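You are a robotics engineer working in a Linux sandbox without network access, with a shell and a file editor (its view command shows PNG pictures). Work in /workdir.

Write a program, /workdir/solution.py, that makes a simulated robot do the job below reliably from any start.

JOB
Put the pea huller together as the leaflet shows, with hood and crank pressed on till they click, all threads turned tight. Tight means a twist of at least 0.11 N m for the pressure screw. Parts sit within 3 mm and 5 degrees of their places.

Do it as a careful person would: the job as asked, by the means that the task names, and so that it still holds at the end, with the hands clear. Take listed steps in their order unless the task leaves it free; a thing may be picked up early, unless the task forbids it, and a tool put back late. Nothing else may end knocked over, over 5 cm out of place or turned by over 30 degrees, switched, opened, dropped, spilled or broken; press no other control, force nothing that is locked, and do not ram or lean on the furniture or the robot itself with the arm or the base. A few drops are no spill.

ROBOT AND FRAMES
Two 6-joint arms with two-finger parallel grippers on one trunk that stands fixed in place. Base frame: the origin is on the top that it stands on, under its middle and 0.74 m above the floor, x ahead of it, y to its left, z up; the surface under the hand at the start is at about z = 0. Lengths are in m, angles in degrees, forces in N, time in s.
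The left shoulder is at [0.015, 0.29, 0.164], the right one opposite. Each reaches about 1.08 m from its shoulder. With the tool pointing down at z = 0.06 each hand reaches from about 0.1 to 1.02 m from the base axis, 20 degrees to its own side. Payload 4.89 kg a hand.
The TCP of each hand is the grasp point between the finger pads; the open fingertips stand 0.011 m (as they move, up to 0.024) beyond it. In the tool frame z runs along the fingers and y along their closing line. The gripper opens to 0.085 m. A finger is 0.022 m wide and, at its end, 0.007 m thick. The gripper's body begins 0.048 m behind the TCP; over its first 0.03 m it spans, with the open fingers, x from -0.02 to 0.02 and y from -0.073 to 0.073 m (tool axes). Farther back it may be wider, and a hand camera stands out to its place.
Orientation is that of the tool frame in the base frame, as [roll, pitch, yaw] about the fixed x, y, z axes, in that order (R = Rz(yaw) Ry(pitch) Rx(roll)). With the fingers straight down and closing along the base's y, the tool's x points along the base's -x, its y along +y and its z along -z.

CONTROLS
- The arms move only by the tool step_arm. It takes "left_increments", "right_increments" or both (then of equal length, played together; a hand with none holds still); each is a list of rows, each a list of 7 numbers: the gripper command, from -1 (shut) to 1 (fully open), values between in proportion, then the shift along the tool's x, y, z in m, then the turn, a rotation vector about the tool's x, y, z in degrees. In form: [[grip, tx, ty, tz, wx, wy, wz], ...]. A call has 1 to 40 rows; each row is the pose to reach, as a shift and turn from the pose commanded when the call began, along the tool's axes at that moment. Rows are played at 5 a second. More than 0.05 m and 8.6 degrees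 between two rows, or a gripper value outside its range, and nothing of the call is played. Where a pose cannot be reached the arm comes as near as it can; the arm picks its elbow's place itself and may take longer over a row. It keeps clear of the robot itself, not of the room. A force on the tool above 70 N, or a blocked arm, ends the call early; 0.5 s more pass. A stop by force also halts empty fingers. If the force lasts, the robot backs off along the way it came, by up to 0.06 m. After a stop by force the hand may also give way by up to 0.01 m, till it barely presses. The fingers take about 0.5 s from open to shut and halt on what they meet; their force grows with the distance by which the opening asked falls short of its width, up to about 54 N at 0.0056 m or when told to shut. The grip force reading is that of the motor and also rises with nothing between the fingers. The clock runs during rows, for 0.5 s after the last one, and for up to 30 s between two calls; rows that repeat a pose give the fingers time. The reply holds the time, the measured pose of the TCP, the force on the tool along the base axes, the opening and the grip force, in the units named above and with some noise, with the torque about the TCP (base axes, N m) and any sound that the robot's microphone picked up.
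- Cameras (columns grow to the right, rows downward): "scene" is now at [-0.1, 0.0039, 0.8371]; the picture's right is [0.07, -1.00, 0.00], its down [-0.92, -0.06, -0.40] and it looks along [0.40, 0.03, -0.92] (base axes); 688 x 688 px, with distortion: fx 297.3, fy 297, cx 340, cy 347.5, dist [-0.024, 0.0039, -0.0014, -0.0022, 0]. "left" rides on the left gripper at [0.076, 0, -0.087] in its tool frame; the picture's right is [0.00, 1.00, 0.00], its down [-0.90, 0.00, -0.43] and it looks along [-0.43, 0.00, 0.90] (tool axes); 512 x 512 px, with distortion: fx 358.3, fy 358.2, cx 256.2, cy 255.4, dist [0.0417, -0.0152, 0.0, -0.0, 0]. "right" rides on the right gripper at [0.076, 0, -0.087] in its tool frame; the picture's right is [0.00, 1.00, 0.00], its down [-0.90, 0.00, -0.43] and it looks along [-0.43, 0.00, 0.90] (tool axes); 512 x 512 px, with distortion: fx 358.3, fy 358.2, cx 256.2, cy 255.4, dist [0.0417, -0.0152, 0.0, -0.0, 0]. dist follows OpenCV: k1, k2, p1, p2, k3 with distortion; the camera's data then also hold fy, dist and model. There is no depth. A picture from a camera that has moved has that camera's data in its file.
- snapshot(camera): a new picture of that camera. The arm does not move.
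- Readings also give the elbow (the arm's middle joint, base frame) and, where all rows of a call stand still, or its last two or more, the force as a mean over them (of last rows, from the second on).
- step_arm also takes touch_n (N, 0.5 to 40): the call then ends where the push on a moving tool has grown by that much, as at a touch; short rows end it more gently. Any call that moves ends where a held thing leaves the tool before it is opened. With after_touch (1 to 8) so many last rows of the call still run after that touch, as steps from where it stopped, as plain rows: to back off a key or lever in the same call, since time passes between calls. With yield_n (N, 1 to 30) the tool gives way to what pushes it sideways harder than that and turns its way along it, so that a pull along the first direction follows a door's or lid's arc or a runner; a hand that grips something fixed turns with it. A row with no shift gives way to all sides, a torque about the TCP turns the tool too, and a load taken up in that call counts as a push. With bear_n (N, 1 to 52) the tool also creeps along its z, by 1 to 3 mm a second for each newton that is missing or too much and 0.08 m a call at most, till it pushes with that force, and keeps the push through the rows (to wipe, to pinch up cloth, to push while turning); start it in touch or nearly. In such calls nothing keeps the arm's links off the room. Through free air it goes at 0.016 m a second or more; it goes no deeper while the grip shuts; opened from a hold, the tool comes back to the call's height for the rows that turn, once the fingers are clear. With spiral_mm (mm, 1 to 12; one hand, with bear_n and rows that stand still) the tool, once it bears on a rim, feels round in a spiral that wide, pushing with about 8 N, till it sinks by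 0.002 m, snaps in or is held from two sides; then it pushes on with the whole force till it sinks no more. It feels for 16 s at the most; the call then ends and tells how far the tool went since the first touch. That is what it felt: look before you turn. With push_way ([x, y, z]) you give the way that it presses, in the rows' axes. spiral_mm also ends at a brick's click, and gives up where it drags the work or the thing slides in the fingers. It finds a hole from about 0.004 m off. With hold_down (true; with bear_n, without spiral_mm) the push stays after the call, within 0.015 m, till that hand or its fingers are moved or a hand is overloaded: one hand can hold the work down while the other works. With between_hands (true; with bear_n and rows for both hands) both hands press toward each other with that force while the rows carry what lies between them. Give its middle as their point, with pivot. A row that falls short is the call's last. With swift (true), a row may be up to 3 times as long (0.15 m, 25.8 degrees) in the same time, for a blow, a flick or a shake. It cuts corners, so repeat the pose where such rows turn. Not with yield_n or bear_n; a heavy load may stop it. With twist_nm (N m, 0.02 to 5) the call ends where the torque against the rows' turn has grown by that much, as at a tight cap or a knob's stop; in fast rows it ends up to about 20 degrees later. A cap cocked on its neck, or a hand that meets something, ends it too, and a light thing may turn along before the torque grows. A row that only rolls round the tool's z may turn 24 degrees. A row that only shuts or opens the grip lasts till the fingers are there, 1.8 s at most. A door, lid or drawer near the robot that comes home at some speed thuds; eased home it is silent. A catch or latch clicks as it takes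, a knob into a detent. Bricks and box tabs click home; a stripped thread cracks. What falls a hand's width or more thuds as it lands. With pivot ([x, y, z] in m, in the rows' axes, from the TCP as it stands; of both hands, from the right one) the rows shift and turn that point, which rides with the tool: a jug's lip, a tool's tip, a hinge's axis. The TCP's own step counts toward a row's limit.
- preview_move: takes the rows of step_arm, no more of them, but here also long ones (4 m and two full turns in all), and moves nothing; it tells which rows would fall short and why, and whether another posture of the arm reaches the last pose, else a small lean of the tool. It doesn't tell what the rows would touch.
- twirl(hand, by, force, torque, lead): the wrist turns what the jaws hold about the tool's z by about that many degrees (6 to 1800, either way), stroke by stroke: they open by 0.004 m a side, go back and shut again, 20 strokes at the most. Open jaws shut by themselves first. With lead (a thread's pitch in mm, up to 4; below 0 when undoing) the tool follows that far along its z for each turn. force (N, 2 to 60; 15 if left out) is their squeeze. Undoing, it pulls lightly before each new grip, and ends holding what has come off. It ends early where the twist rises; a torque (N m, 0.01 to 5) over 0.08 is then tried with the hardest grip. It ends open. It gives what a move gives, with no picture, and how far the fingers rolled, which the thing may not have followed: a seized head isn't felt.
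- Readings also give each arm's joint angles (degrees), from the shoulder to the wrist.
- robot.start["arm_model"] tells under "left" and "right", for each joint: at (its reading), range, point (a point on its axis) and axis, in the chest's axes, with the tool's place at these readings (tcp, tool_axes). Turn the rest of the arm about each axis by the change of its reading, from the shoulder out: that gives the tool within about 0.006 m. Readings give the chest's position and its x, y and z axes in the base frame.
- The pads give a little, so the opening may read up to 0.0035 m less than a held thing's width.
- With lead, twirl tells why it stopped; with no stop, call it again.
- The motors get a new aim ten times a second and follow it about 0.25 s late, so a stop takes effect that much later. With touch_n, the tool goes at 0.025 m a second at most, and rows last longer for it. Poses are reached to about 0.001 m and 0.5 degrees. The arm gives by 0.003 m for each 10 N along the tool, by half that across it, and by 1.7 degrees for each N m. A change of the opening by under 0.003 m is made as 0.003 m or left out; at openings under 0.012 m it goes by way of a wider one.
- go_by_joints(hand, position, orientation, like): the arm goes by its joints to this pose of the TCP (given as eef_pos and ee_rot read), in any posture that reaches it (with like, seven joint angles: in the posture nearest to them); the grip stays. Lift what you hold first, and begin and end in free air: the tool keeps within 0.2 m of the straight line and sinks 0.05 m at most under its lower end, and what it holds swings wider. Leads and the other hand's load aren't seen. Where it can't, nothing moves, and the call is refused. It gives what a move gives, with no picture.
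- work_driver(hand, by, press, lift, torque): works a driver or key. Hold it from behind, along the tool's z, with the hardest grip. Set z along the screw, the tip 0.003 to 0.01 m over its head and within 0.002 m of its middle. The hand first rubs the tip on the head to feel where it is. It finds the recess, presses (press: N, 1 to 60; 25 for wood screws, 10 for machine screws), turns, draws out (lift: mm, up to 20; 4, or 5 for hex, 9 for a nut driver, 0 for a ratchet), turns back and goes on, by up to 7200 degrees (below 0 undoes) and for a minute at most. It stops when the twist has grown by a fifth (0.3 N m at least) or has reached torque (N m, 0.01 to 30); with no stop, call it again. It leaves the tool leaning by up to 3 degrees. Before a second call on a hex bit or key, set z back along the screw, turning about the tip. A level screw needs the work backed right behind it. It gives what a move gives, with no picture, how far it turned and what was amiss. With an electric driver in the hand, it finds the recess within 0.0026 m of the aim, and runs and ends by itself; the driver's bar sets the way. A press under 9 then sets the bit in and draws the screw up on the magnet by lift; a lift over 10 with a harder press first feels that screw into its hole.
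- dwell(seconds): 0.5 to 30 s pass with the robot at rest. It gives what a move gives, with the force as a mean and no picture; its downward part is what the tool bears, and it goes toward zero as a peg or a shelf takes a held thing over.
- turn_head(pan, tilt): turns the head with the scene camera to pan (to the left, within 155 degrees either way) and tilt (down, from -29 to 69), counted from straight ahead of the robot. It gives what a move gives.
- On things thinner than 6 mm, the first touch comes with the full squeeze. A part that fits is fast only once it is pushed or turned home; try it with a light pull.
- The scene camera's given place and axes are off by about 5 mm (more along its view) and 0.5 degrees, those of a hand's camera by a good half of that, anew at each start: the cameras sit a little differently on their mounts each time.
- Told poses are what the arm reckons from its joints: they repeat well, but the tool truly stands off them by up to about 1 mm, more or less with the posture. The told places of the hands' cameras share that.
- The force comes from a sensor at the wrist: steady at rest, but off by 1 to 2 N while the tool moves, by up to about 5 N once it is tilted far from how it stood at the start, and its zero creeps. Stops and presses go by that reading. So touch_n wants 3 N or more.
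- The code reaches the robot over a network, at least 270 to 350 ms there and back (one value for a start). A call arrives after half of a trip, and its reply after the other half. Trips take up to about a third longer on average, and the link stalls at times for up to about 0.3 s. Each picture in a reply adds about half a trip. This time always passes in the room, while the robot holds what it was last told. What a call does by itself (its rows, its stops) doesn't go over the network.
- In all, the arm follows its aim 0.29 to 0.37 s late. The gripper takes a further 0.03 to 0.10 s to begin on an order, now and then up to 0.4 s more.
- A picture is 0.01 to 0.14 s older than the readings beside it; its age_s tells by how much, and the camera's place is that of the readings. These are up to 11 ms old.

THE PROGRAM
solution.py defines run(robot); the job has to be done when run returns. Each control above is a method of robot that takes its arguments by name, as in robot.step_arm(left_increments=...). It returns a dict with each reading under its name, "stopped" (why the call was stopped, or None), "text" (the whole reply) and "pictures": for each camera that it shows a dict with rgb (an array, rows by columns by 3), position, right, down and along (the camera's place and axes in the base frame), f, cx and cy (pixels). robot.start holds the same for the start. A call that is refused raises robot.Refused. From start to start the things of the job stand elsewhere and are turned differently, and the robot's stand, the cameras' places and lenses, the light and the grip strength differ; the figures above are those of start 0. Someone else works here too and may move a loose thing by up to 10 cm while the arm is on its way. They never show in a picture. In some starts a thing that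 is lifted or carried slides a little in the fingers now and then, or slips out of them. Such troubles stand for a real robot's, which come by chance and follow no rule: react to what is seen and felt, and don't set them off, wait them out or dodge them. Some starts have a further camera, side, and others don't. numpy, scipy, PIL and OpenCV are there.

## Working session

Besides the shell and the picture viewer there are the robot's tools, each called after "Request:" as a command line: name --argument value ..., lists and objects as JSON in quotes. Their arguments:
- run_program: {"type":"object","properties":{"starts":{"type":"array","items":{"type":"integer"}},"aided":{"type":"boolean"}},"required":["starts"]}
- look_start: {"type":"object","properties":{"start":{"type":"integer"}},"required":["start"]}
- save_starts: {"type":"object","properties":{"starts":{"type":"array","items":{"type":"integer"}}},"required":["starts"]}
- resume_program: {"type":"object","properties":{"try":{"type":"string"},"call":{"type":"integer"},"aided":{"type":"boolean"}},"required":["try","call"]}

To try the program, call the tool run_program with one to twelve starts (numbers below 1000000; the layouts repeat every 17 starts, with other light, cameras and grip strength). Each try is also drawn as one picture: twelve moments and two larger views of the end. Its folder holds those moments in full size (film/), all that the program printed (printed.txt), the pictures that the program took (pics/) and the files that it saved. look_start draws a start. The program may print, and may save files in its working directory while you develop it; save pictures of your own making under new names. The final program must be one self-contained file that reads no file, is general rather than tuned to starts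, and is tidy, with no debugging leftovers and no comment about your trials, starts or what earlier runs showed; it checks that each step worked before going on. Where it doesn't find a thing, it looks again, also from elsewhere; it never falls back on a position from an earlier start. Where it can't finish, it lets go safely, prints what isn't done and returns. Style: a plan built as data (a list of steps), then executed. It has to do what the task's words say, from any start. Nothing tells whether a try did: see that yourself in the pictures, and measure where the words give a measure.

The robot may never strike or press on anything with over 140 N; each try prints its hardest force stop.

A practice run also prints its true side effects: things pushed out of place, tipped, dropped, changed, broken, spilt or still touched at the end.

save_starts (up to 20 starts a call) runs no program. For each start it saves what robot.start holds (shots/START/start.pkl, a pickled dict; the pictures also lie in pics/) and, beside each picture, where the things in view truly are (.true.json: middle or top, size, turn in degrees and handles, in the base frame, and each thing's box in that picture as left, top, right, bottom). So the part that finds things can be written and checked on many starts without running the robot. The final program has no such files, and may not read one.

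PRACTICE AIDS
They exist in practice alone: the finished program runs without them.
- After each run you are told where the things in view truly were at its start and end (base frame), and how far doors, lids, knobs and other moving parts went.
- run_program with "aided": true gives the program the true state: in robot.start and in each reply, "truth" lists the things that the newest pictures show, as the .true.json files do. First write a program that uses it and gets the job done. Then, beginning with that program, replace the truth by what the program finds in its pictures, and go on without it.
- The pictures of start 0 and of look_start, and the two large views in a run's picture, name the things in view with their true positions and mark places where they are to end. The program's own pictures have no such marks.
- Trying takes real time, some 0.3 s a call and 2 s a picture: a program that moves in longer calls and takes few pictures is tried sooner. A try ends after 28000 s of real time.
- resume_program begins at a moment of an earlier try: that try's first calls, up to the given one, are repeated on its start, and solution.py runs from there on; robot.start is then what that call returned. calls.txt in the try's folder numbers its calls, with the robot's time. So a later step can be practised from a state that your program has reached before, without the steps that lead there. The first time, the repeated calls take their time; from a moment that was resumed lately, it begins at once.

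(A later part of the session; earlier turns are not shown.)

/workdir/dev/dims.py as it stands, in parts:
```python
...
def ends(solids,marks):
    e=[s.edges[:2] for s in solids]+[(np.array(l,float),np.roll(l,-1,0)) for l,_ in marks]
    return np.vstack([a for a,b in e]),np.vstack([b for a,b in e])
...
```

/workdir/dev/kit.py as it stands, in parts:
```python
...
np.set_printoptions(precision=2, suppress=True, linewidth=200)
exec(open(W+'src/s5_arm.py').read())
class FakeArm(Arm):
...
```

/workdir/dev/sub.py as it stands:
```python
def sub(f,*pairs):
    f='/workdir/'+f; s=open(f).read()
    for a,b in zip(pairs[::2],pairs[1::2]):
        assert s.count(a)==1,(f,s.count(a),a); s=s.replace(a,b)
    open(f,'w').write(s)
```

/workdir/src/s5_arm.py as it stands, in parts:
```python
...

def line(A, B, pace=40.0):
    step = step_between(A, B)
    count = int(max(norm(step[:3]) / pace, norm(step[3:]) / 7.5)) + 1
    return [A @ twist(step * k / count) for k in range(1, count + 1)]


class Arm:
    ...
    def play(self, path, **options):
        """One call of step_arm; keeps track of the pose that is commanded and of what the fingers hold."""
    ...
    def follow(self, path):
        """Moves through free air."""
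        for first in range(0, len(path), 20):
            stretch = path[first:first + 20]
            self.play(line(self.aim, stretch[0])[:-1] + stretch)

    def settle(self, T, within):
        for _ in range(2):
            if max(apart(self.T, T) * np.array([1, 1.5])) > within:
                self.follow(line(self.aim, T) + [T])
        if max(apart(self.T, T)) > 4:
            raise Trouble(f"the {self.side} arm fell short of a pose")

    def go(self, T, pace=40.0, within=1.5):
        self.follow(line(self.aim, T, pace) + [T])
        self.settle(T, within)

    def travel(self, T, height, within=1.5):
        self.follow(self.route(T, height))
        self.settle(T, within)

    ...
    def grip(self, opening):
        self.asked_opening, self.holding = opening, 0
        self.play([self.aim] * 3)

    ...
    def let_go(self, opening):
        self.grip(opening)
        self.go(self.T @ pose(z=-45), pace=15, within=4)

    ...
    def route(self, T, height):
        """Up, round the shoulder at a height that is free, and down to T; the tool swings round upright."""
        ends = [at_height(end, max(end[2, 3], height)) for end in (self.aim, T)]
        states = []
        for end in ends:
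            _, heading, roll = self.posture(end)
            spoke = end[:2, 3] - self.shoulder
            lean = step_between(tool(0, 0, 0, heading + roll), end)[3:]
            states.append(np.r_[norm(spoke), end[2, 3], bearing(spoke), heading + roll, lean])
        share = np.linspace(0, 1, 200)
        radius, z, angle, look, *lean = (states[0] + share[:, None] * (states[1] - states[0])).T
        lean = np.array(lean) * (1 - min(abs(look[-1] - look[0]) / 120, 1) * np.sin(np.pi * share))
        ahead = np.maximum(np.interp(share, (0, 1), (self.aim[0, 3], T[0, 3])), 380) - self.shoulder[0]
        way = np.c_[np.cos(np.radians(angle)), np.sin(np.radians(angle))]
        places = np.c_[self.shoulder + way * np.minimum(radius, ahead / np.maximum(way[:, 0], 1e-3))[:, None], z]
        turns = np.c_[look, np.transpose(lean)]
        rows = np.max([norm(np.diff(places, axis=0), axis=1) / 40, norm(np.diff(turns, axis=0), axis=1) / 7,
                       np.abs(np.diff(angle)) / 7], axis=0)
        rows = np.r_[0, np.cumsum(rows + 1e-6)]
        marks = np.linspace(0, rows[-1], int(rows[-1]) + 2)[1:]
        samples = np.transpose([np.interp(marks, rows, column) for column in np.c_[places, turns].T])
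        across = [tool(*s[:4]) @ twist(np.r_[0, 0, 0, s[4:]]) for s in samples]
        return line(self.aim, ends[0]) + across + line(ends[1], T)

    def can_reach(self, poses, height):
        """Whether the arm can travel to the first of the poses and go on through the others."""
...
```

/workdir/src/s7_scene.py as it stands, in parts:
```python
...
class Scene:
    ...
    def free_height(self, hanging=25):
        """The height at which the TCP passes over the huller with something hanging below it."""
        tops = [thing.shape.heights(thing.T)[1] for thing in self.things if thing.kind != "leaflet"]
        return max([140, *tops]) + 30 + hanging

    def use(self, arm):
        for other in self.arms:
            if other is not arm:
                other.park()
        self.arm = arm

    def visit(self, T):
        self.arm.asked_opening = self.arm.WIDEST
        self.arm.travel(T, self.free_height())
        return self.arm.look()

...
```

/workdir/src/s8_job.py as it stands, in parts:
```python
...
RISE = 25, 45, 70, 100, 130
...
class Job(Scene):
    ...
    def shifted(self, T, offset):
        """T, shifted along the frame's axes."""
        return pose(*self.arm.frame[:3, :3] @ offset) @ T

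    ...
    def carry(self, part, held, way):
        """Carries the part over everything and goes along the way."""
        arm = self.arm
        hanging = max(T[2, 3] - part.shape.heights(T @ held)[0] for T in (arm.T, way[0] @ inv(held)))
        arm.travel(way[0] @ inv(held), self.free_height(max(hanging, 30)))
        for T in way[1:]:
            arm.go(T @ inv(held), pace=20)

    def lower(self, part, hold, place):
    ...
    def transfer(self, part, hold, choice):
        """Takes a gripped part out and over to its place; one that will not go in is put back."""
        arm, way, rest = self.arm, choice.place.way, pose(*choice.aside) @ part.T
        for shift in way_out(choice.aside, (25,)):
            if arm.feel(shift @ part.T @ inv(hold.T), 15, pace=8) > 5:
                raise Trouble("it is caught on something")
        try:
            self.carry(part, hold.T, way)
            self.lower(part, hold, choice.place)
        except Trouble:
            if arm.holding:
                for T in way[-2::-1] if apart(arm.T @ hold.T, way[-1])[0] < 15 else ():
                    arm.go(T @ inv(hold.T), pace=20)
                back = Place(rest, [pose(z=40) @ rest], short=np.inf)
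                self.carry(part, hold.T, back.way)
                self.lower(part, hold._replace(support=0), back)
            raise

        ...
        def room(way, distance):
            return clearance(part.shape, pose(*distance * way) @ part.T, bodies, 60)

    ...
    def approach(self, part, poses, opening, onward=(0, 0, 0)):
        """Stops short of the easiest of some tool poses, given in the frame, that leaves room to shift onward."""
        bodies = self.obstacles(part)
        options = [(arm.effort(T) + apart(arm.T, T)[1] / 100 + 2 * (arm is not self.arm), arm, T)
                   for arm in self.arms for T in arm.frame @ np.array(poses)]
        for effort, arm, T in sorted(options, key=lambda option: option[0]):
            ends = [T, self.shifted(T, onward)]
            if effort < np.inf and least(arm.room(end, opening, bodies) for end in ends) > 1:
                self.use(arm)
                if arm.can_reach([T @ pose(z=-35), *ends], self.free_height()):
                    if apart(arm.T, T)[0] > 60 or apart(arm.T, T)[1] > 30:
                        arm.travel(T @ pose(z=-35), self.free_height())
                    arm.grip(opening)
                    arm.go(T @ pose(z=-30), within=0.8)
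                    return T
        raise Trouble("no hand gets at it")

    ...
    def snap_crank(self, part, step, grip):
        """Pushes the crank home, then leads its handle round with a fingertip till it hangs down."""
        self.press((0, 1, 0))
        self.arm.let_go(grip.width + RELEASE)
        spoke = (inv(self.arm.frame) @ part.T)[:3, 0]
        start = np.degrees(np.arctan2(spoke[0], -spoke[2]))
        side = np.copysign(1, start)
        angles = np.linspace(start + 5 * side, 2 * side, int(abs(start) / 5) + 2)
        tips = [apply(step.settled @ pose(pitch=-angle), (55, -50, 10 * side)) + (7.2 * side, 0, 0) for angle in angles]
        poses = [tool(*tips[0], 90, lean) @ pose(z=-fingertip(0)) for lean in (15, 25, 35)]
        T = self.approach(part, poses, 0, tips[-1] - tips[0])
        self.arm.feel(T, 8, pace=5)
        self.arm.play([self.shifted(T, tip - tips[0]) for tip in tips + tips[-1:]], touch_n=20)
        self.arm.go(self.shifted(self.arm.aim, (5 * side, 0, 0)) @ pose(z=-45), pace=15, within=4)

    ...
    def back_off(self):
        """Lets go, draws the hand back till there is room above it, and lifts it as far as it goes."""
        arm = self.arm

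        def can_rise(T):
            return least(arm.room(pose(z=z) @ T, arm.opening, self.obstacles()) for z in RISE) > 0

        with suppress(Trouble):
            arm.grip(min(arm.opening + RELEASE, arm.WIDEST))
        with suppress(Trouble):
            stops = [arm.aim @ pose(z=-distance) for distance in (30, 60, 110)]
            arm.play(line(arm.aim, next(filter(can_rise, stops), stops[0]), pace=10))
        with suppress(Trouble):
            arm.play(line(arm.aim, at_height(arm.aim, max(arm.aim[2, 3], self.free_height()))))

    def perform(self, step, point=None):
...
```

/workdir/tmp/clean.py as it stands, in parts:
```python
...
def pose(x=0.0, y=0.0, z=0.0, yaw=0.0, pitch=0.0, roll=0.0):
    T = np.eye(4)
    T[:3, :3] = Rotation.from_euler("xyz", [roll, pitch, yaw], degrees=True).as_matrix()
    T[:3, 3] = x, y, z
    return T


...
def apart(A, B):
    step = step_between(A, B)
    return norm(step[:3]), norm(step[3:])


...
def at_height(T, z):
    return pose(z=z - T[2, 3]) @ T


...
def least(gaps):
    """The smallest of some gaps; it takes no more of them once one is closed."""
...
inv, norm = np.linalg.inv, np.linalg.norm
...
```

```bash
cd /workdir; grep -n "SAG pan\|The pan\|DROP\|CHOICE" runs/027_start11/log.txt | head -30 | cut -c1-200; for r in runs/027_start*; do echo $r; grep -h "SAG" $r/log.txt | awk '{printf "%s:%s/%s ", $2, $(NF-1), $NF}'; echo; done
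```

```text
96:  CHOICE right w 17.2 cost 0.0 spread 18 tilts [0. 0.] aside [0 0] to [172.1  49.8   8.   -0.    0.   -0. ]
113:  SAG pan -0.15 221
117:  DROP pan [164. 168. 211.]
155:The pan: no grip reached it. Looking again.
188:  CHOICE left w 17.2 cost 4.0 spread 18 tilts [45. 45.] aside [0 0] to [320.  242.2  50.1 -90.   90.    0. ]
204:  SAG pan 0.16 197
213:  SAG pan 1.24 36
221:  SAG pan -5.86 51
226:The pan: it has turned in the fingers. Looking again.
260:  CHOICE left w 17.2 cost 4.0 spread 18 tilts [60. 30.] aside [0 0] to [311.1 244.6  50.1 -60.   90.    0. ]
274:  SAG pan -0.05 125
283:  SAG pan -0.18 40
291:  SAG pan -1.55 68
296:The pan: it has turned in the fingers. Looking again.
338:  CHOICE left w 17.2 cost 4.0 spread 18 tilts [30.4 60. ] aside [0 0] to [320.  242.2  50.1 -90.   90.    0. ]
355:  SAG pan 0.47 168
364:  SAG pan -1.86 34
372:  SAG pan 0.51 117
378:The pan: it has turned in the fingers. Looking again.
416:  CHOICE right w 17.2 cost 4.0 spread 18 tilts [45.5 45. ] aside [0 0] to [160.  202.2  50.1 -90.   90.    0. ]
432:  SAG pan 0.39 196
441:  SAG pan 1.25 131
458:  CHOICE right w 1.4 cost 7 spread 18 tilts [30. 60.] aside [0 0] to [176.2 210.7   0.    0.    0.  -30. ]
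474:  SAG pan 3.28 146
484:  SAG pan 2.57 142
493:  CHOICE right w 17.2 cost 0.0 spread 18 tilts [0. 0.] aside [0 0] to [172.1  49.8   8.   -0.    0.   -0. ]
508:  SAG pan -0.11 236
518:  SAG pan 0.11 294
539:  CHOICE right w 30 cost 0.0 spread 18 tilts [0. 0.] aside [0 0] to [239.8  49.8  80.   -0.    0.   -0. ]
558:  DROP white roller [ 245. -174.  167.]
runs/027_start0
pan:0.8/65 pan:0.78/76 white:0.36/139 white:0.16/154 white:0.18/165 black:0.31/158 black:0.31/167 block:-0.18/87 block:-0.13/85 block:-0.24/96 
runs/027_start11
pan:-0.15/221 pan:0.16/197 pan:1.24/36 pan:-5.86/51 pan:-0.05/125 pan:-0.18/40 pan:-1.55/68 pan:0.47/168 pan:-1.86/34 pan:0.51/117 pan:0.39/196 pan:1.25/131 pan:3.28/146 pan:2.57/142 pan:-0.11/236 pan:0.11/294 white:-0.43/143 white:-0.42/121 white:-0.31/127 white:-0.04/156 white:-0.05/170 black:0.31/164 black:0.03/144 black:0.06/141 block:0.22/66 block:0.24/76 block:-0.23/94 block:-0.18/101 chute:0.29/254 chute:0.35/301 hood:0.04/221 hood:0.31/240 hood:0.49/219 screw:-0.57/60 screw:0.11/56 screw:0.1/75 screw:-0.54/71 screw:-0.56/73 screw:-0.46/75 crank:-0.02/202 crank:0.37/206 crank:0.29/201 
runs/027_start12
pan:0.21/45 pan:-2.32/199 pan:-2.77/187 pan:-0.09/250 pan:-1.24/245 white:0.69/130 white:0.76/92 white:0.88/87 white:0.4/111 white:0.52/140 black:0.49/147 black:0.05/158 black:0.06/170 black:0.5/148 black:0.59/160 block:-0.04/90 block:-0.02/70 block:-0.12/50 block:-0.46/81 block:-0.42/81 block:-0.08/72 block:-0.42/112 block:-0.59/87 block:-0.16/64 block:-0.1/85 block:-0.14/83 block:-0.13/90 chute:-0.03/217 chute:-0.09/216 hood:-0.15/158 hood:-0.1/148 hood:-0.37/150 screw:-0.88/48 screw:-0.67/36 screw:-0.65/41 screw:0.56/55 screw:0.49/62 screw:0.05/65 screw:0.16/73 screw:1.18/24 screw:0.16/46 screw:-0.18/23 screw:-0.22/64 screw:-0.1/68 screw:0.0/54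 screw:0.06/59 crank:0.44/223 crank:0.55/76 crank:-1.98/40 crank:-0.18/75 crank:0.1/75 
runs/027_start3
pan:-0.62/268 pan:-0.42/45 pan:0.09/64 white:0.1/134 white:-0.03/132 black:0.14/124 black:-0.39/163 black:-0.4/167 black:0.25/120 black:0.32/140 black:0.24/123 black:0.17/143 block:-0.32/58 block:-0.2/90 block:-0.29/82 block:-0.3/82 block:-0.1/96 block:-0.09/50 block:-0.1/45 block:-0.6/82 block:-0.58/81 chute:0.61/246 chute:0.07/280 chute:-0.17/213 chute:1.04/220 chute:0.95/242 chute:0.96/234 chute:0.91/235 hood:0.68/150 hood:1.49/99 hood:1.47/87 screw:0.01/59 screw:0.27/66 screw:0.55/71 screw:0.45/85 screw:0.81/81 screw:-0.61/74 screw:-0.59/90 crank:0.36/190 crank:0.14/124 crank:0.16/100 crank:-0.17/86 crank:-0.77/56 crank:-0.95/62 crank:-0.95/61 
runs/027_start5
pan:0.26/261 pan:0.28/236 white:0.25/135 white:0.19/134 black:0.01/163 black:-0.45/120 black:-0.45/131 block:-0.07/87 block:-0.03/94 block:-0.14/92 block:0.1/116 block:0.09/112 block:-0.58/52 block:-0.46/46 block:-0.37/85 block:-0.23/91 chute:-0.28/296 chute:-0.38/330 hood:-0.2/227 hood:-0.25/233 hood:-0.2/214 screw:-0.15/66 screw:-0.09/67 screw:-0.26/79 screw:-0.24/79 screw:0.22/78 screw:-0.75/20 screw:-0.96/16 screw:0.18/73 screw:0.31/74 screw:0.21/71 screw:0.23/74 crank:-0.1/227 crank:-0.07/187 
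runs/027_start6
pan:-0.62/57 pan:-0.42/66 pan:-0.07/67 white:-0.06/156 white:0.58/154 white:0.52/148 black:0.14/141 black:-0.7/163 black:-0.73/167 black:0.38/156 black:0.36/162 block:-0.32/93 block:-0.4/91 block:-0.26/104 block:-0.12/86 block:-0.0/94 block:0.18/99 block:-0.05/82 block:-0.18/79 block:0.26/92 block:0.38/99 block:-0.4/88 block:1.25/97 block:0.49/93 block:-0.02/88 block:-0.1/92 chute:0.46/261 chute:6.55/356 hood:1.07/244 hood:-0.38/241 hood:-0.43/232 hood:0.84/225 hood:0.73/197 screw:-0.49/65 screw:-0.83/74 screw:0.47/79 screw:0.39/79 screw:0.14/78 screw:0.34/71 screw:0.16/82 screw:0.25/83 crank:0.14/194 crank:0.15/194 
runs/027_start7
pan:0.16/224 pan:-0.16/74 pan:-0.11/71 white:0.12/119 white:0.23/142 white:0.19/135 black:0.28/156 black:0.34/167 block:-0.29/101 block:-0.34/100 block:0.02/44 block:-0.04/67 chute:0.8/342 chute:0.78/339 hood:0.48/226 hood:0.37/189 screw:-0.34/70 screw:0.75/43 screw:-0.09/44 screw:0.11/75 screw:0.06/86 screw:-0.18/29 screw:1.68/29 screw:-0.14/51 screw:-0.09/53 screw:0.34/77 screw:0.36/83 screw:0.1/71 screw:-0.41/53 screw:-1.28/45 screw:-0.22/77 screw:-0.05/88 screw:0.85/78 screw:0.85/81 crank:-0.35/202 crank:0.06/211 crank:0.11/201 
runs/027_start9
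pan:0.84/238 pan:0.2/149 pan:0.27/137 pan:-0.0/153 pan:-0.18/103 pan:0.04/97 pan:0.71/76 pan:-0.4/45 pan:0.79/55 pan:1.46/56 pan:1.45/60 white:0.7/115 white:0.43/131 white:0.38/160 black:0.24/135 black:0.25/151 block:0.11/83 block:0.9/77 block:0.67/64 block:0.75/71 block:-0.68/42 block:0.83/41 block:-0.36/61 block:-0.45/70 block:-0.09/62 block:0.36/116 block:0.47/114 block:0.24/87 block:0.27/85 block:-0.24/86 block:-0.21/94 chute:0.27/215 chute:-0.3/146 chute:-0.99/133 chute:0.06/143 chute:-1.26/128 chute:0.26/222 chute:5.94/125 chute:-0.33/174 chute:-0.4/167 hood:-0.67/127 hood:2.52/97 hood:10.61/105 hood:10.6/106 hood:10.65/100 hood:10.64/106 hood:10.65/100 hood:10.64/105 hood:10.68/96 hood:2.45/133 hood:2.37/125 screw:0.12/56 screw:0.9/83 screw:0.31/49 screw:2.65/44 screw:0.4/47 screw:0.67/55 screw:0.12/61 screw:-0.18/51 screw:-0.06/69 screw:5.28/51 crank:0.86/82 crank:0.16/87 crank:-0.46/63 crank:0.5/146 crank:0.51/181 crank:1.03/112 crank:-0.68/133 crank:0.79/78 
```

```bash
cd /workdir; cat dev/sub.py; cat dev/plan3.py; grep -n "The \|DROP\|SHOVE\|Stopped\|CHOICE" runs/027_start0/log.txt | cut -c1-200 | head -50
```

```text
def sub(f,*pairs):
    f='/workdir/'+f; s=open(f).read()
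    for a,b in zip(pairs[::2],pairs[1::2]):
        assert s.count(a)==1,(f,s.count(a),a); s=s.replace(a,b)
    open(f,'w').write(s)
from plan import *
Arm.travel=lambda s,T,h: None; Arm.grip=lambda s,o: None; Arm.go=lambda s,T,**k: None
def feel(s,T,f,pace=3): print('  feel',s.side,T[:3,3],round(tilt(T))); return 0
Arm.feel=feel
job,part=scene('026_start16',PLAN[8]); part.T=pose(165.6,-423.9,12.8,-115.7,0,90); t0=time.time(); job.shove(part); print(time.time()-t0)
job,part=scene('024_start7',PLAN[3]); part.T=pose(135,-2,0,20); t0=time.time(); job.shove(part); print(time.time()-t0)
94:  CHOICE left w 17.2 cost 0.0 spread 18 tilts [0. 0.] aside [0 0] to [222.3  -0.4   8.   -0.    0.   -0. ]
138:  CHOICE left w 30 cost 0.0 spread 18 tilts [0. 0.] aside [0 0] to [ 290.    -0.5   80.  -180.    -0.   180. ]
156:  DROP white roller [ 300. -237.  167.]
189:  CHOICE left w 30 cost 0.0 spread 18 tilts [0. 0.] aside [0 0] to [290.   -0.5  80.   -0.    0.   -0. ]
232:  CHOICE left w 30 cost 0.0 spread 18 tilts [0. 0.] aside [0 0] to [ 290.    -0.5  110.  -180.    -0.   180. ]
280:  CHOICE right w 20.8 cost 0.0 spread 18 tilts [0. 0.] aside [0 0] to [291.2 -57.5 116.   -0.    0.    0.1]
330:  CHOICE left w 20.8 cost 0.0 spread 18 tilts [0. 0.] aside [0 0] to [290.   56.5 116.   -0.    0.   -0. ]
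351:  DROP block [ 259. -253.  214.]
406:The block: no grip reached it. Looking again.
469:The block: no grip reached it. Looking again.
503:  SHOVE block [ 102. -323.   11.]
517:The block: no grip reached it. Looking again.
579:The block: no grip reached it. Looking again.
641:The block: no grip reached it. Looking again.
703:The block: no grip reached it. Looking again.
765:The block: no grip reached it. Looking again.
826:The block: no grip reached it. Looking again.
889:The block: no grip reached it. Looking again.
950:The block: no grip reached it. Looking again.
1013:The block: no grip reached it. Looking again.
1018:Stopped: the block could not be fitted. Not done: block, chute, hood, screw, screw, crank.
```

```bash
cd /workdir; sed -n 380,410p runs/027_start0/log.txt | cut -c1-300; cat dev/plan.py
```

```text
>> choose_block real 765 cpu 118
[264] preview left hand would fall short: row 11 (row 11: the arm would meet the robot's body; short by 0.023 m and 0.0 degrees; no clear posture reaches the last pose from here; it does with the tool turned by [-1.0, 29.0, -8.0] degrees about 
[265] preview left hand would fall short: row 17 (row 17: the arm would meet the robot's body; short by 0.061 m and 0.0 degrees; no clear posture reaches the last pose from here)
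[266] preview left hand would fall short: row 25 (row 25: the arm would meet the robot's body; short by 0.061 m and 0.0 degrees; no clear posture reaches the last pose from here)
[267] 536s l n20  [380.3 119.9 341.1] [-179.8    4.4  174.8] F[-0.1  0.3 -0.1] w84.8/0
[268] 541s l n20  [347.  892.9 365.2] [-179.7    0.7 -101.1] F[ 0.   0.3 -0.2] w84.8/0
[269] 546s l n18  [-269.5  777.7  382.7] [-180.     0.3  -40.1] F[ 0.2  0.9 -0.6] w84.8/0
[270] preview right hand would fall short: row 25 (row 25: the arm would meet the robot's body; short by 0.061 m and 0.0 degrees; no clear posture reaches the last pose from here)
[271] preview right hand would fall short: row 25 (row 25: the arm would meet the robot's body; short by 0.015 m and 0.0 degrees; no clear posture reaches the last pose from here; it does with the tool turned by [-22.0, 14.0, -15.0] degrees abo
[272] preview right hand would fall short: row 25 (row 25: the arm would meet the robot's body; short by 0.015 m and 0.0 degrees; no clear posture reaches the last pose from here; it does with the tool turned by [-1.0, 21.0, -21.0] degrees abou
[273] preview right hand would fall short: row 25 (row 25: the arm would meet the robot's body; short by 0.044 m and 0.0 degrees; no clear posture reaches the last pose from here)
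[274] preview left hand would fall short: row 25 (row 25: the arm would meet the robot's body; short by 0.038 m and 0.0 degrees; no clear posture reaches the last pose from here)
[275] preview left hand would fall short: row 25 (row 25: the arm would meet the robot's body; short by 0.047 m and 0.0 degrees; no clear posture reaches the last pose from here)
[276] preview right hand would fall short: row 25 (row 25: the arm would meet the robot's body; short by 0.053 m and 0.0 degrees; no clear posture reaches the last pose from here)
[277] preview right hand would fall short: row 25 (row 25: the arm would meet the robot's body; short by 0.061 m and 0.0 degrees; no clear posture reaches the last pose from here)
[278] preview left hand would fall short: row 25 (row 25: the arm would meet the robot's body; short by 0.038 m and 0.0 degrees; no clear posture reaches the last pose from here)
[279] preview right hand would fall short: row 25 (row 25: the arm would meet the robot's body; short by 0.044 m and 0.0 degrees; no clear posture reaches the last pose from here)
>> approach_block real 881 cpu 184
>> approach_block real 881 cpu 184
[280] preview right hand would fall short: row 24, 25, 26 (row 24: the arm would meet the robot's body; short by 0.033 m and 0.0 degrees; no clear posture reaches the last pose from here)
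[281] preview left hand would fall short: row 24, 25, 26 (row 24: the arm would meet the robot's body; short by 0.035 m and 0.0 degrees; no clear posture reaches the last pose from here)
>> approach_block real 898 cpu 184
>> approach_block real 898 cpu 184
>> approach_block real 898 cpu 184
[282] preview left hand would fall short: row 24, 25, 26 (row 24: the arm would meet the robot's body; short by 0.032 m and 0.0 degrees; no clear posture reaches the last pose from here)
[283] preview right hand would fall short: row 26 (row 26: the arm would meet the robot's body; short by 0.023 m and 0.0 degrees; no clear posture reaches the last pose from here)
The block: no grip reached it. Looking again.
>> back_off real 899 cpu 184
[284] 596s r n3  [-270.2 -779.8  380.5] [-180.     0.3   39.9] F[0.4 0.  0.3] w85.1/0
[285] 598s r n3  [-269.7 -779.5  410.3] [-180.     0.3   39.9] F[ 0.2  0.  -0.5] w85.1/0
[286] 599s r n1  [-269.8 -779.5  410.2] [-180.     0.3   39.9] F[ 0.3 -0.2 -0.4] w85.1/0
# offline: can a chain of grips bring a dropped part to its seat?
import sys,time,warnings,pickle,glob; sys.path.insert(0,'/workdir/tmp'); warnings.simplefilter('ignore')
from clean import *
np.set_printoptions(precision=0,suppress=True,linewidth=200)
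class R:
    class Refused(Exception): pass
    start=pickle.load(open('/workdir/shots/1/start.pkl','rb'))
Arm.can_reach=lambda s,p,h: True; Arm.park=lambda s: None; Arm.let_go=lambda s,o: None
CH=[]
def move(self,part,c,near=False):
    self.arm=c.arm; CH.append(f"w{c.grip.width:.0f}c{c.grip.cost:.0f}s{c.spread}t{tilt(c.start@c.grip.T):.0f}/{tilt(c.place.T@c.grip.T):.0f}"+(f"A{np.array(c.aside)}" if any(c.aside) else '')); part.T=c.place.T; part.aloft=False
Job.move=move
def scene(run,upto):
    d=pickle.load(open(sorted(glob.glob(f'/workdir/runs/{run}/v*pick*'))[0],'rb')); job=Job(R); job.table=d['table']
    job.things=[Thing(k,Sighting(T,False,0,0,0,0,0)) for k,T,f in d['things']]
    for a in job.arms: a.frame=job.things[0].T
    for step in PLAN:
        part=next(t for t in job.things if t.kind==step.kind and not t.step)
        if step is upto: return job,part
        part.fit(step,job.arm.frame)
RUNS=[r.split('/')[-1] for r in sorted(glob.glob('/workdir/runs/02[234]*'))]
if __name__=='__main__':
    rng=np.random.default_rng(int(sys.argv[1]))
    for step in [s for s in PLAN if s.kind in sys.argv[3:] or len(sys.argv)<4]:
        for k,(stance,rg) in enumerate(KINDS[step.kind].stances):
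            if rg==np.inf: continue
            ok=0; bad=[]; t0=time.time(); N=int(sys.argv[2])
            for n in range(N):
                run=rng.choice(RUNS); job,part=scene(run,step); c=part.centre
                while True:
                    part.T=pose(*(c[:2]+rng.normal(size=2)*70),0,rng.uniform(0,360))@stance
                    if clearance(part.shape,part.T,job.obstacles(part))>0 and part.centre[0]>-60: break
                CH.clear(); where=part.centre; gap=clearance(part.shape,part.T,job.obstacles(part))
                try: job.bring(part,step); ok+=1; last=list(CH)
                except Trouble: bad.append(f'{run[4:]}{where[:2]}gap{gap:.0f}n{len(CH)}')
            print(step.kind,k,f'{ok}/{N} {(time.time()-t0)/N:.1f}s',last if ok else '',*bad[:4],flush=True)
```

```bash
cd /workdir/dev; python3 - <<'EOF'
from sub import sub
sub('src/s5_arm.py',
'''    def go(self, T, pace=40.0, within=1.5):
        self.follow(line(self.aim, T, pace) + [T])
        self.settle(T, within)
''','''    def go(self, T, pace=NEAR_PACE, within=1.5):
        self.follow(line(self.aim, T, pace) + [T])
        self.settle(T, within)

    def rise(self, height):
        if self.aim[2, 3] < height:
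            self.follow(line(self.aim, at_height(self.aim, height)))
''',
'''def line(A, B, pace=40.0):''','''FREE_PACE, NEAR_PACE = 40, 14  # Per row, in the open and near things.


def line(A, B, pace=FREE_PACE):''',
"return line(self.aim, ends[0]) + across + line(ends[1], T)","return line(self.aim, ends[0]) + across + line(ends[1], T, NEAR_PACE)",
"self.go(self.T @ pose(z=-45), pace=15, within=4)","self.go(self.T @ pose(z=-45), within=4)")
sub('src/s7_scene.py',
'''        self.arm.asked_opening = self.arm.WIDEST
        self.arm.travel(T, self.free_height())
''','''        if self.arm.asked_opening < self.arm.WIDEST:
            self.arm.rise(self.free_height())
        self.arm.asked_opening = self.arm.WIDEST
        self.arm.travel(T, self.free_height())
''')
sub('src/s8_job.py',
'''            ends = [T, self.shifted(T, onward)]
            if effort < np.inf and least(arm.room(end, opening, bodies) for end in ends) > 1:
                self.use(arm)
                if arm.can_reach([T @ pose(z=-35), *ends], self.free_height()):
                    if apart(arm.T, T)[0] > 60 or apart(arm.T, T)[1] > 30:
                        arm.travel(T @ pose(z=-35), self.free_height())
                    arm.grip(opening)
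''','''            way = [T @ pose(z=-35), T, self.shifted(T, onward)]
            above = [pose(z=z) @ way[0] for z in RISE]
            if effort < np.inf and least(arm.room(stage, opening, bodies) for stage in way + above) > 1:
                self.use(arm)
                if arm.can_reach(way, self.free_height()):
                    arm.grip(opening)
                    if apart(arm.T, T)[0] > 60 or apart(arm.T, T)[1] > 30:
                        arm.travel(way[0], self.free_height())
''',
'''            arm.go(T @ inv(held), pace=20)
''','''            arm.go(T @ inv(held))
''',
'''                    arm.go(T @ inv(hold.T), pace=20)
''','''                    arm.go(T @ inv(hold.T))
''',
"@ pose(z=-45), pace=15, within=4)","@ pose(z=-45), within=4)",
"            arm.play(line(arm.aim, at_height(arm.aim, max(arm.aim[2, 3], self.free_height()))))\n","            arm.rise(self.free_height())\n")
EOF
cd /workdir; ./build.sh dev/hook.py; grep -n "pace=" src/*.py
```

```text
built
src/s5_arm.py:12:def line(A, B, pace=FREE_PACE):
src/s5_arm.py:78:    def go(self, T, pace=NEAR_PACE, within=1.5):
src/s5_arm.py:94:    def feel(self, T, force, pace=3.0):
src/s8_job.py:140:        if arm.feel(T, 8, pace=5) > 2:
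src/s8_job.py:175:                arm.go(nudge @ gate @ inv(held), pace=10, within=0.6)
src/s8_job.py:179:            arm.go(nudge @ gate @ inv(held), pace=10, within=4)
src/s8_job.py:186:            if arm.feel(shift @ part.T @ inv(hold.T), 15, pace=8) > 5:
src/s8_job.py:247:                    if self.arm.feel(T, 5, pace=5) < 3:
src/s8_job.py:290:        self.arm.feel(pose(z=-4) @ T, 5, pace=4)
src/s8_job.py:292:        self.arm.go(pose(z=40) @ T, pace=10, within=4)
src/s8_job.py:300:            self.arm.feel(T, 8, pace=5)
src/s8_job.py:318:        self.arm.feel(T, 8, pace=5)
src/s8_job.py:340:            arm.play(line(arm.aim, next(filter(can_rise, stops), stops[0]), pace=10))
```

Request:
run_program --starts '[44,45,46,47,48,49,50,51,52,53,54,55]'

```text
start 44: the program ran to its end; ended at 1047 s after 447 calls; force stops 0; side effects: none; picture: runs/028_start44/film.png
truly, at the start (base frame, m): pea pan middle [0.248, 0.205, 0.018], turned -106.0 degrees; white drive roller middle [0.283, -0.17, 0.023], turned 76.0 degrees; black rubber roller middle [0.347, -0.156, 0.023], turned 17.0 degrees; bearing block middle [0.416, -0.275, 0.015], turned 16.0 degrees; bearing block middle [0.034, -0.129, 0.015], turned -147.0 degrees; feed chute middle [0.058, 0.217, 0.019], turned -55.0 degrees; huller hood middle [0.335, 0.339, 0.013], turned 15.0 degrees; pressure screw middle [0.156, -0.296, 0.014], turned -104.0 degrees; pressure screw middle [0.373, -0.021, 0.014], turned -3.0 degrees; huller crank middle [0.119, -0.116, 0.01], turned 34.0 degrees; huller leaflet middle [0.603, 0.05, 0.133], turned -83.0 degrees; roller rest middle [0.315, -0.157, 0.007], turned -88.0 degrees
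truly, at the end (base frame, m): pea pan middle [0.203, 0.05, 0.026], turned -90.0 degrees; white drive roller middle [0.291, 0.039, 0.08], turned -180.0 degrees; feed chute middle [0.235, 0.05, 0.086], turned -90.0 degrees; huller hood middle [0.29, 0.05, 0.141], turned -90.0 degrees; pressure screw middle [0.29, 0.107, 0.161], turned -48.0 degrees; pressure screw middle [0.29, -0.007, 0.161], turned -75.0 degrees; huller crank middle [0.29, -0.057, 0.052], turned 180.0 degrees
The white roller: it slipped out of the fingers
  SLID block 2.4

start 45: the program ran to its end; ended at 1001 s after 406 calls; force stops 0; side effects: none; picture: runs/028_start45/film.png
truly, at the start (base frame, m): pea pan middle [0.188, 0.253, 0.018], turned 64.0 degrees; white drive roller middle [0.246, -0.185, 0.023], turned 71.0 degrees; black rubber roller middle [0.31, -0.176, 0.023], turned 13.0 degrees; bearing block middle [0.356, -0.317, 0.015], turned 111.0 degrees; bearing block middle [0.048, -0.225, 0.015], turned 86.0 degrees; feed chute middle [0.033, 0.131, 0.019], turned -68.0 degrees; huller hood middle [0.344, 0.449, 0.013], turned -14.0 degrees; pressure screw middle [0.346, -0.37, 0.014], turned 128.0 degrees; pressure screw middle [0.424, -0.206, 0.014], turned -88.0 degrees; huller crank middle [0.092, -0.139, 0.01], turned -1.0 degrees; huller leaflet middle [0.539, 0.07, 0.133], turned -97.0 degrees; roller rest middle [0.278, -0.175, 0.007], turned -93.0 degrees; screw holder middle [0.265, -0.315, 0.009], turned 0.0 degrees
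truly, at the end (base frame, m): pea pan middle [0.153, 0.05, 0.026], turned -90.0 degrees; white drive roller middle [0.24, 0.039, 0.08], turned 180.0 degrees; black rubber roller middle [0.241, 0.051, 0.11], turned 0.0 degrees; bearing block middle [0.24, -0.006, 0.131], turned 90.0 degrees; feed chute middle [0.185, 0.05, 0.086], turned -90.0 degrees; huller hood middle [0.24, 0.05, 0.141], turned -90.0 degrees; pressure screw middle [0.24, -0.007, 0.161], turned -169.0 degrees; pressure screw middle [0.24, 0.107, 0.161], turned -43.0 degrees; huller crank middle [0.24, -0.057, 0.052], turned 178.0 degrees

start 46: the program ran to its end; ended at 1062 s after 454 calls; force stops 0; side effects: none; picture: runs/028_start46/film.png
truly, at the start (base frame, m): pea pan middle [0.248, 0.067, 0.018], turned 7.0 degrees; white drive roller middle [0.198, -0.333, 0.023], turned 73.0 degrees; black rubber roller middle [0.262, -0.323, 0.023], turned 14.0 degrees; bearing block middle [0.331, -0.361, 0.015], turned -159.0 degrees; bearing block middle [0.331, -0.418, 0.015], turned -150.0 degrees; feed chute middle [0.063, 0.262, 0.019], turned 127.0 degrees; huller hood middle [0.21, 0.309, 0.013], turned -115.0 degrees; pressure screw middle [0.325, -0.205, 0.014], turned -69.0 degrees; pressure screw middle [0.271, -0.111, 0.014], turned -92.0 degrees; huller crank middle [0.003, -0.261, 0.01], turned 11.0 degrees; huller leaflet middle [0.514, -0.129, 0.133], turned -92.0 degrees
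truly, at the end (base frame, m): pea pan middle [0.103, -0.1, 0.026], turned -90.0 degrees; white drive roller middle [0.19, -0.111, 0.08], turned 180.0 degrees; black rubber roller middle [0.191, -0.099, 0.11], turned 0.0 degrees; bearing block middle [0.19, -0.156, 0.131], turned -90.0 degrees; feed chute middle [0.135, -0.1, 0.086], turned -90.0 degrees; huller hood middle [0.19, -0.1, 0.141], turned -90.0 degrees; pressure screw middle [0.19, -0.157, 0.161], turned -46.0 degrees; pressure screw middle [0.19, -0.043, 0.161], turned -14.0 degrees; huller crank middle [0.19, -0.207, 0.052], turned 7.0 degrees
  SLID hood 5.1
The crank: it does not lie where it was seen

start 47: the program ran to its end; ended at 1094 s after 458 calls; force stops 0; side effects: none; picture: runs/028_start47/film.png
truly, at the start (base frame, m): pea pan middle [0.137, 0.2, 0.018], turned 108.0 degrees; white drive roller middle [0.329, -0.155, 0.023], turned 77.0 degrees; black rubber roller middle [0.393, -0.139, 0.023], turned 18.0 degrees; bearing block middle [0.43, -0.279, 0.015], turned 53.0 degrees; bearing block middle [0.183, -0.285, 0.015], turned -11.0 degrees; feed chute middle [0.246, 0.42, 0.019], turned -122.0 degrees; huller hood middle [0.395, 0.372, 0.013], turned 73.0 degrees; pressure screw middle [0.37, 0.066, 0.014], turned 98.0 degrees; pressure screw middle [0.125, -0.225, 0.014], turned 71.0 degrees; huller crank middle [0.137, -0.059, 0.01], turned -25.0 degrees; huller leaflet middle [0.579, 0.013, 0.133], turned -91.0 degrees; roller rest middle [0.361, -0.141, 0.007], turned -87.0 degrees; screw holder middle [0.315, -0.315, 0.009], turned 0.0 degrees
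truly, at the end (base frame, m): pea pan middle [0.203, 0.051, 0.026], turned -90.0 degrees; white drive roller middle [0.29, 0.039, 0.08], turned 180.0 degrees; feed chute middle [0.235, 0.05, 0.086], turned -90.0 degrees; huller hood middle [0.29, 0.05, 0.141], turned -90.0 degrees; pressure screw middle [0.29, -0.007, 0.161], turned 21.0 degrees; pressure screw middle [0.29, 0.107, 0.161], turned 111.0 degrees; huller crank middle [0.29, -0.058, 0.052], turned 177.0 degrees

start 48: the program ran to its end; ended at 982 s after 416 calls; force stops 0; side effects: none; picture: runs/028_start48/film.png
truly, at the start (base frame, m): pea pan middle [0.238, 0.193, 0.018], turned 56.0 degrees; white drive roller middle [0.287, -0.186, 0.023], turned 76.0 degrees; black rubber roller middle [0.351, -0.171, 0.023], turned 17.0 degrees; bearing block middle [0.351, 0.134, 0.015], turned 144.0 degrees; bearing block middle [0.338, -0.058, 0.015], turned -97.0 degrees; feed chute middle [0.203, 0.347, 0.019], turned -22.0 degrees; huller hood middle [0.383, 0.353, 0.013], turned 140.0 degrees; pressure screw middle [0.195, -0.392, 0.014], turned -62.0 degrees; pressure screw middle [0.466, -0.203, 0.014], turned 113.0 degrees; huller crank middle [0.114, -0.062, 0.01], turned -31.0 degrees; huller leaflet middle [0.541, 0.053, 0.133], turned -88.0 degrees; roller rest middle [0.319, -0.172, 0.007], turned -88.0 degrees; screw holder middle [0.315, -0.315, 0.009], turned 0.0 degrees
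truly, at the end (base frame, m): pea pan middle [0.203, 0.049, 0.026], turned -90.0 degrees; white drive roller middle [0.29, 0.039, 0.08], turned 180.0 degrees; feed chute middle [0.235, 0.05, 0.086], turned -90.0 degrees; huller hood middle [0.29, 0.05, 0.141], turned 90.0 degrees; pressure screw middle [0.29, -0.007, 0.161], turned 10.0 degrees; pressure screw middle [0.29, 0.107, 0.161], turned 168.0 degrees; huller crank middle [0.29, -0.057, 0.052], turned 179.0 degrees

start 49: the program ran to its end; ended at 923 s after 400 calls; force stops 0; side effects: none; picture: runs/028_start49/film.png
truly, at the start (base frame, m): pea pan middle [0.375, 0.222, 0.018], turned -16.0 degrees; white drive roller middle [0.297, -0.115, 0.023], turned 76.0 degrees; black rubber roller middle [0.36, -0.101, 0.023], turned 17.0 degrees; bearing block middle [0.169, -0.133, 0.015], turned -153.0 degrees; bearing block middle [0.405, 0.023, 0.015], turned 23.0 degrees; feed chute middle [0.377, 0.439, 0.019], turned -74.0 degrees; huller hood middle [0.099, 0.222, 0.013], turned 53.0 degrees; pressure screw middle [0.46, -0.302, 0.014], turned 152.0 degrees; pressure screw middle [0.493, -0.164, 0.014], turned 95.0 degrees; huller crank middle [0.112, -0.039, 0.01], turned 19.0 degrees; huller leaflet middle [0.599, 0.085, 0.133], turned -92.0 degrees; screw holder middle [0.315, -0.265, 0.009], turned 0.0 degrees; roller rest middle [0.328, -0.102, 0.007], turned -89.0 degrees
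truly, at the end (base frame, m): pea pan middle [0.203, 0.099, 0.026], turned -90.0 degrees; white drive roller middle [0.29, 0.089, 0.08], turned 180.0 degrees; black rubber roller middle [0.29, 0.101, 0.11], turned 0.0 degrees; bearing block middle [0.29, 0.157, 0.131], turned -90.0 degrees; bearing block middle [0.29, 0.044, 0.131], turned 90.0 degrees; feed chute middle [0.235, 0.1, 0.086], turned -90.0 degrees; huller hood middle [0.29, 0.1, 0.141], turned 90.0 degrees; pressure screw middle [0.29, 0.043, 0.161], turned -144.0 degrees; pressure screw middle [0.29, 0.157, 0.161], turned 135.0 degrees; huller crank middle [0.29, -0.007, 0.052], turned 179.0 degrees
  SLID block 2.6
  SLID hood 3.6

start 50: the program ran to its end; ended at 1315 s after 559 calls; force stops 0; side effects: none; picture: runs/028_start50/film.png
truly, at the start (base frame, m): pea pan middle [0.238, 0.056, 0.018], turned -87.0 degrees; white drive roller middle [0.284, -0.327, 0.023], turned 72.0 degrees; black rubber roller middle [0.348, -0.318, 0.023], turned 13.0 degrees; bearing block middle [0.398, -0.102, 0.015], turned -37.0 degrees; bearing block middle [0.474, -0.314, 0.015], turned 123.0 degrees; feed chute middle [0.105, 0.261, 0.019], turned -56.0 degrees; huller hood middle [0.331, 0.315, 0.013], turned 99.0 degrees; pressure screw middle [0.417, -0.191, 0.014], turned -168.0 degrees; huller crank middle [0.102, -0.198, 0.01], turned 1.0 degrees; huller leaflet middle [0.596, -0.033, 0.133], turned -90.0 degrees; screw holder middle [0.315, -0.465, 0.009], turned 0.0 degrees; roller rest middle [0.316, -0.317, 0.007], turned -92.0 degrees
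truly, at the end (base frame, m): pea pan middle [0.203, -0.1, 0.026], turned -90.0 degrees; white drive roller middle [0.291, -0.111, 0.08], turned -180.0 degrees; feed chute middle [0.235, -0.1, 0.086], turned -90.0 degrees; huller hood middle [0.29, -0.1, 0.141], turned 90.0 degrees; pressure screw middle [0.29, -0.157, 0.161], turned -151.0 degrees; pressure screw middle [0.29, -0.043, 0.161], turned -62.0 degrees; huller crank middle [0.29, -0.207, 0.052], turned 179.0 degrees
  SLID pan 1.2
The block: it slipped out of the fingers
The block: it does not lie where it was seen
  SLID block 2.1
  SLID hood 2.4

start 51: the program ran to its end; ended at 1019 s after 420 calls; force stops 0; side effects: none; picture: runs/028_start51/film.png
truly, at the start (base frame, m): pea pan middle [0.246, 0.16, 0.018], turned -86.0 degrees; white drive roller middle [0.299, -0.25, 0.023], turned 70.0 degrees; black rubber roller middle [0.364, -0.243, 0.023], turned 11.0 degrees; bearing block middle [0.428, -0.282, 0.015], turned -21.0 degrees; feed chute middle [0.262, 0.349, 0.019], turned 98.0 degrees; huller hood middle [0.392, 0.342, 0.013], turned 86.0 degrees; pressure screw middle [0.441, -0.356, 0.014], turned 170.0 degrees; huller crank middle [0.159, -0.176, 0.01], turned 15.0 degrees; huller leaflet middle [0.56, 0.096, 0.133], turned -89.0 degrees; screw holder middle [0.315, -0.365, 0.009], turned 0.0 degrees
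truly, at the end (base frame, m): pea pan middle [0.203, 0.0, 0.026], turned -90.0 degrees; white drive roller middle [0.29, -0.011, 0.08], turned 180.0 degrees; feed chute middle [0.235, 0.0, 0.086], turned -90.0 degrees; huller hood middle [0.29, 0.0, 0.141], turned -90.0 degrees; pressure screw middle [0.29, 0.057, 0.161], turned 17.0 degrees; pressure screw middle [0.29, -0.057, 0.161], turned -154.0 degrees; huller crank middle [0.29, -0.107, 0.053], turned 179.0 degrees
  SLID block 2.4
  SLID chute 3.8
  SLID crank 1.5
  SLID crank 1.5

start 52: the program ran to its end; ended at 974 s after 409 calls; force stops 0; side effects: none; picture: runs/028_start52/film.png
truly, at the start (base frame, m): pea pan middle [0.33, 0.078, 0.018], turned -16.0 degrees; white drive roller middle [0.288, -0.322, 0.023], turned 74.0 degrees; black rubber roller middle [0.352, -0.31, 0.023], turned 15.0 degrees; bearing block middle [0.393, -0.084, 0.015], turned 57.0 degrees; bearing block middle [0.402, -0.594, 0.015], turned 31.0 degrees; feed chute middle [0.141, 0.117, 0.019], turned -23.0 degrees; huller hood middle [0.444, 0.263, 0.013], turned 2.0 degrees; pressure screw middle [0.436, -0.292, 0.014], turned -29.0 degrees; pressure screw middle [0.351, -0.576, 0.014], turned 169.0 degrees; huller crank middle [0.08, -0.186, 0.01], turned 34.0 degrees; huller leaflet middle [0.609, -0.069, 0.133], turned -102.0 degrees; screw holder middle [0.315, -0.465, 0.009], turned 0.0 degrees; roller rest middle [0.32, -0.31, 0.007], turned -90.0 degrees
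truly, at the end (base frame, m): pea pan middle [0.203, -0.1, 0.026], turned -90.0 degrees; white drive roller middle [0.29, -0.111, 0.08], turned 180.0 degrees; feed chute middle [0.235, -0.1, 0.086], turned -90.0 degrees; huller hood middle [0.29, -0.1, 0.141], turned -90.0 degrees; pressure screw middle [0.29, -0.157, 0.161], turned 8.0 degrees; pressure screw middle [0.29, -0.043, 0.161], turned -87.0 degrees; huller crank middle [0.29, -0.207, 0.052], turned 179.0 degrees

start 53: the program ran to its end; ended at 974 s after 407 calls; force stops 0; side effects: none; picture: runs/028_start53/film.png
truly, at the start (base frame, m): pea pan middle [0.358, 0.135, 0.018], turned 160.0 degrees; white drive roller middle [0.305, -0.269, 0.023], turned 64.0 degrees; black rubber roller middle [0.371, -0.268, 0.023], turned 5.0 degrees; bearing block middle [0.406, -0.078, 0.015], turned -5.0 degrees; bearing block middle [0.471, -0.335, 0.015], turned -57.0 degrees; feed chute middle [0.199, 0.158, 0.019], turned -154.0 degrees; huller hood middle [0.351, 0.272, 0.013], turned 177.0 degrees; pressure screw middle [0.186, -0.144, 0.014], turned 174.0 degrees; pressure screw middle [0.392, -0.496, 0.014], turned 142.0 degrees; huller crank middle [0.114, -0.22, 0.01], turned 5.0 degrees; huller leaflet middle [0.604, -0.053, 0.133], turned -80.0 degrees; screw holder middle [0.315, -0.415, 0.009], turned 0.0 degrees; roller rest middle [0.339, -0.262, 0.007], turned -100.0 degrees
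truly, at the end (base frame, m): pea pan middle [0.203, -0.05, 0.026], turned -90.0 degrees; white drive roller middle [0.29, -0.061, 0.08], turned -180.0 degrees; feed chute middle [0.235, -0.05, 0.086], turned -90.0 degrees; huller hood middle [0.29, -0.05, 0.141], turned -90.0 degrees; pressure screw middle [0.29, -0.107, 0.161], turned 116.0 degrees; pressure screw middle [0.29, 0.007, 0.161], turned -135.0 degrees; huller crank middle [0.291, -0.157, 0.052], turned 1.0 degrees

start 54: the program did not end by itself; ended at 122 s after 75 calls; force stops 0; side effects: none; picture: runs/028_start54/film.png
truly, at the start (base frame, m): pea pan middle [0.125, 0.176, 0.018], turned 167.0 degrees; white drive roller middle [0.288, -0.239, 0.023], turned 68.0 degrees; black rubber roller middle [0.353, -0.234, 0.023], turned 9.0 degrees; bearing block middle [0.116, -0.077, 0.015], turned 162.0 degrees; bearing block middle [0.221, -0.26, 0.015], turned -19.0 degrees; feed chute middle [0.274, 0.214, 0.019], turned -4.0 degrees; huller hood middle [0.434, 0.352, 0.013], turned 38.0 degrees; pressure screw middle [0.46, -0.174, 0.014], turned 159.0 degrees; pressure screw middle [0.343, -0.428, 0.014], turned 7.0 degrees; huller crank middle [0.144, -0.164, 0.01], turned -9.0 degrees; huller leaflet middle [0.617, 0.003, 0.133], turned -96.0 degrees; screw holder middle [0.315, -0.365, 0.009], turned 0.0 degrees; roller rest middle [0.321, -0.231, 0.007], turned -96.0 degrees
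truly, at the end (base frame, m): pea pan middle [0.125, 0.176, 0.018], turned 167.0 degrees; white drive roller middle [0.288, -0.239, 0.023], turned 68.0 degrees; black rubber roller middle [0.353, -0.234, 0.023], turned 9.0 degrees; bearing block middle [0.116, -0.077, 0.015], turned 162.0 degrees; bearing block middle [0.221, -0.26, 0.015], turned -19.0 degrees; feed chute middle [0.274, 0.214, 0.019], turned -4.0 degrees; huller hood middle [0.434, 0.352, 0.013], turned 38.0 degrees; pressure screw middle [0.46, -0.174, 0.014], turned 159.0 degrees; pressure screw middle [0.343, -0.428, 0.014], turned 7.0 degrees; huller crank middle [0.144, -0.164, 0.01], turned -9.0 degrees; roller rest middle [0.321, -0.231, 0.007], turned -96.0 degrees; screw holder middle [0.315, -0.365, 0.009], turned 0.0 degrees; huller leaflet middle [0.617, 0.003, 0.133], turned -96.0 degrees

start 55: the program ran to its end; ended at 1407 s after 579 calls; force stops 0; side effects: none; picture: runs/028_start55/film.png
truly, at the start (base frame, m): pea pan middle [0.26, 0.168, 0.018], turned -25.0 degrees; white drive roller middle [0.302, -0.198, 0.023], turned 77.0 degrees; black rubber roller middle [0.365, -0.183, 0.023], turned 18.0 degrees; bearing block middle [0.465, -0.271, 0.015], turned -55.0 degrees; bearing block middle [0.212, -0.423, 0.015], turned 64.0 degrees; feed chute middle [0.037, 0.272, 0.019], turned -18.0 degrees; huller hood middle [0.353, 0.382, 0.013], turned 99.0 degrees; pressure screw middle [0.459, -0.386, 0.014], turned -66.0 degrees; pressure screw middle [0.118, -0.188, 0.014], turned -159.0 degrees; huller crank middle [0.203, -0.17, 0.01], turned -18.0 degrees; huller leaflet middle [0.592, 0.021, 0.133], turned -88.0 degrees; screw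 holder middle [0.315, -0.365, 0.009], turned 0.0 degrees; roller rest middle [0.333, -0.185, 0.007], turned -87.0 degrees
truly, at the end (base frame, m): pea pan middle [0.203, 0.001, 0.026], turned -90.0 degrees; white drive roller middle [0.29, -0.012, 0.08], turned 180.0 degrees; feed chute middle [0.235, 0.0, 0.086], turned -90.0 degrees; huller hood middle [0.29, 0.0, 0.141], turned -90.0 degrees; pressure screw middle [0.29, 0.057, 0.161], turned 7.0 degrees; pressure screw middle [0.29, -0.057, 0.161], turned -127.0 degrees; huller crank middle [0.29, -0.108, 0.053], turned 179.0 degrees
The pan: it slipped out of the fingers
The pan: it does not lie where it was seen
  SLID block 2.6
The chute: it may lie another way round
```

```bash
cd /workdir; ls runs/028_start54; tail -5 runs/028_start54/printed.txt; tail -12 runs/028_start54/log.txt | cut -c1-220; tail -3 runs/028_start54/calls.txt; dmesg 2>/dev/null | tail -5; cat /sys/fs/cgroup/memory.events 2>/dev/null; cat /sys/fs/cgroup/memory.max /sys/fs/cgroup/memory.peak 2>/dev/null; free -m; df -h /workdir
```

```text
calls.txt
film
film.png
log.txt
pics
printed.txt
solution.py
v001_survey.pkl
v002_survey.pkl
v003_survey.pkl
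v004_measure_frame.pkl
v005_measure_frame.pkl
v006_measure_frame.pkl
v007_measure_frame.pkl
v008_measure_frame.pkl
v009_measure_frame.pkl
v010_measure_frame.pkl
v011_measure_frame.pkl
v012_survey.pkl
v013_survey.pkl
v014_survey.pkl
v015_measure_frame.pkl
v016_measure_frame.pkl
v017_measure_frame.pkl
v018_measure_frame.pkl
v019_measure_frame.pkl
v020_measure_frame.pkl
v021_measure_frame.pkl
v022_measure_frame.pkl
[64] preview every row is in reach
[65] 111s l n10  [235.6   0.3 457.3] [-179.9   -9.9  179.8] F[ 0.8 -0.6 -0.9] w85.3/0
  VIEW v019_measure_frame
[67] preview every row is in reach
[68] 114s l n7  [227.1   0.4 285.6] [179.9   0.  179.9] F[ 0.2 -0.2 -0.2] w85.3/0
  VIEW v020_measure_frame
[70] preview every row is in reach
[71] 118s l n9  [224.7 -34.1 242. ] [ 179.9   10.2 -135.1] F[ 0.5  0.4 -0.5] w85.3/0
  VIEW v021_measure_frame
[73] preview every row is in reach
[74] 121s l n9  [ 259.5 -129.6  292.8] [-179.8   19.9  -89.8] F[0.1 0.3 0.1] w85.3/0
  VIEW v022_measure_frame
73 118.6 s preview_move
74 121.3 s step_arm
75 121.6 s snapshot
               total        used        free      shared  buff/cache   available
Mem:            3984         362        3232          13         626        3622
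Swap:              0           0           0
Filesystem      Size  Used Avail Use% Mounted on
/dev/vda        252G  7.2G   74G   9% /
```

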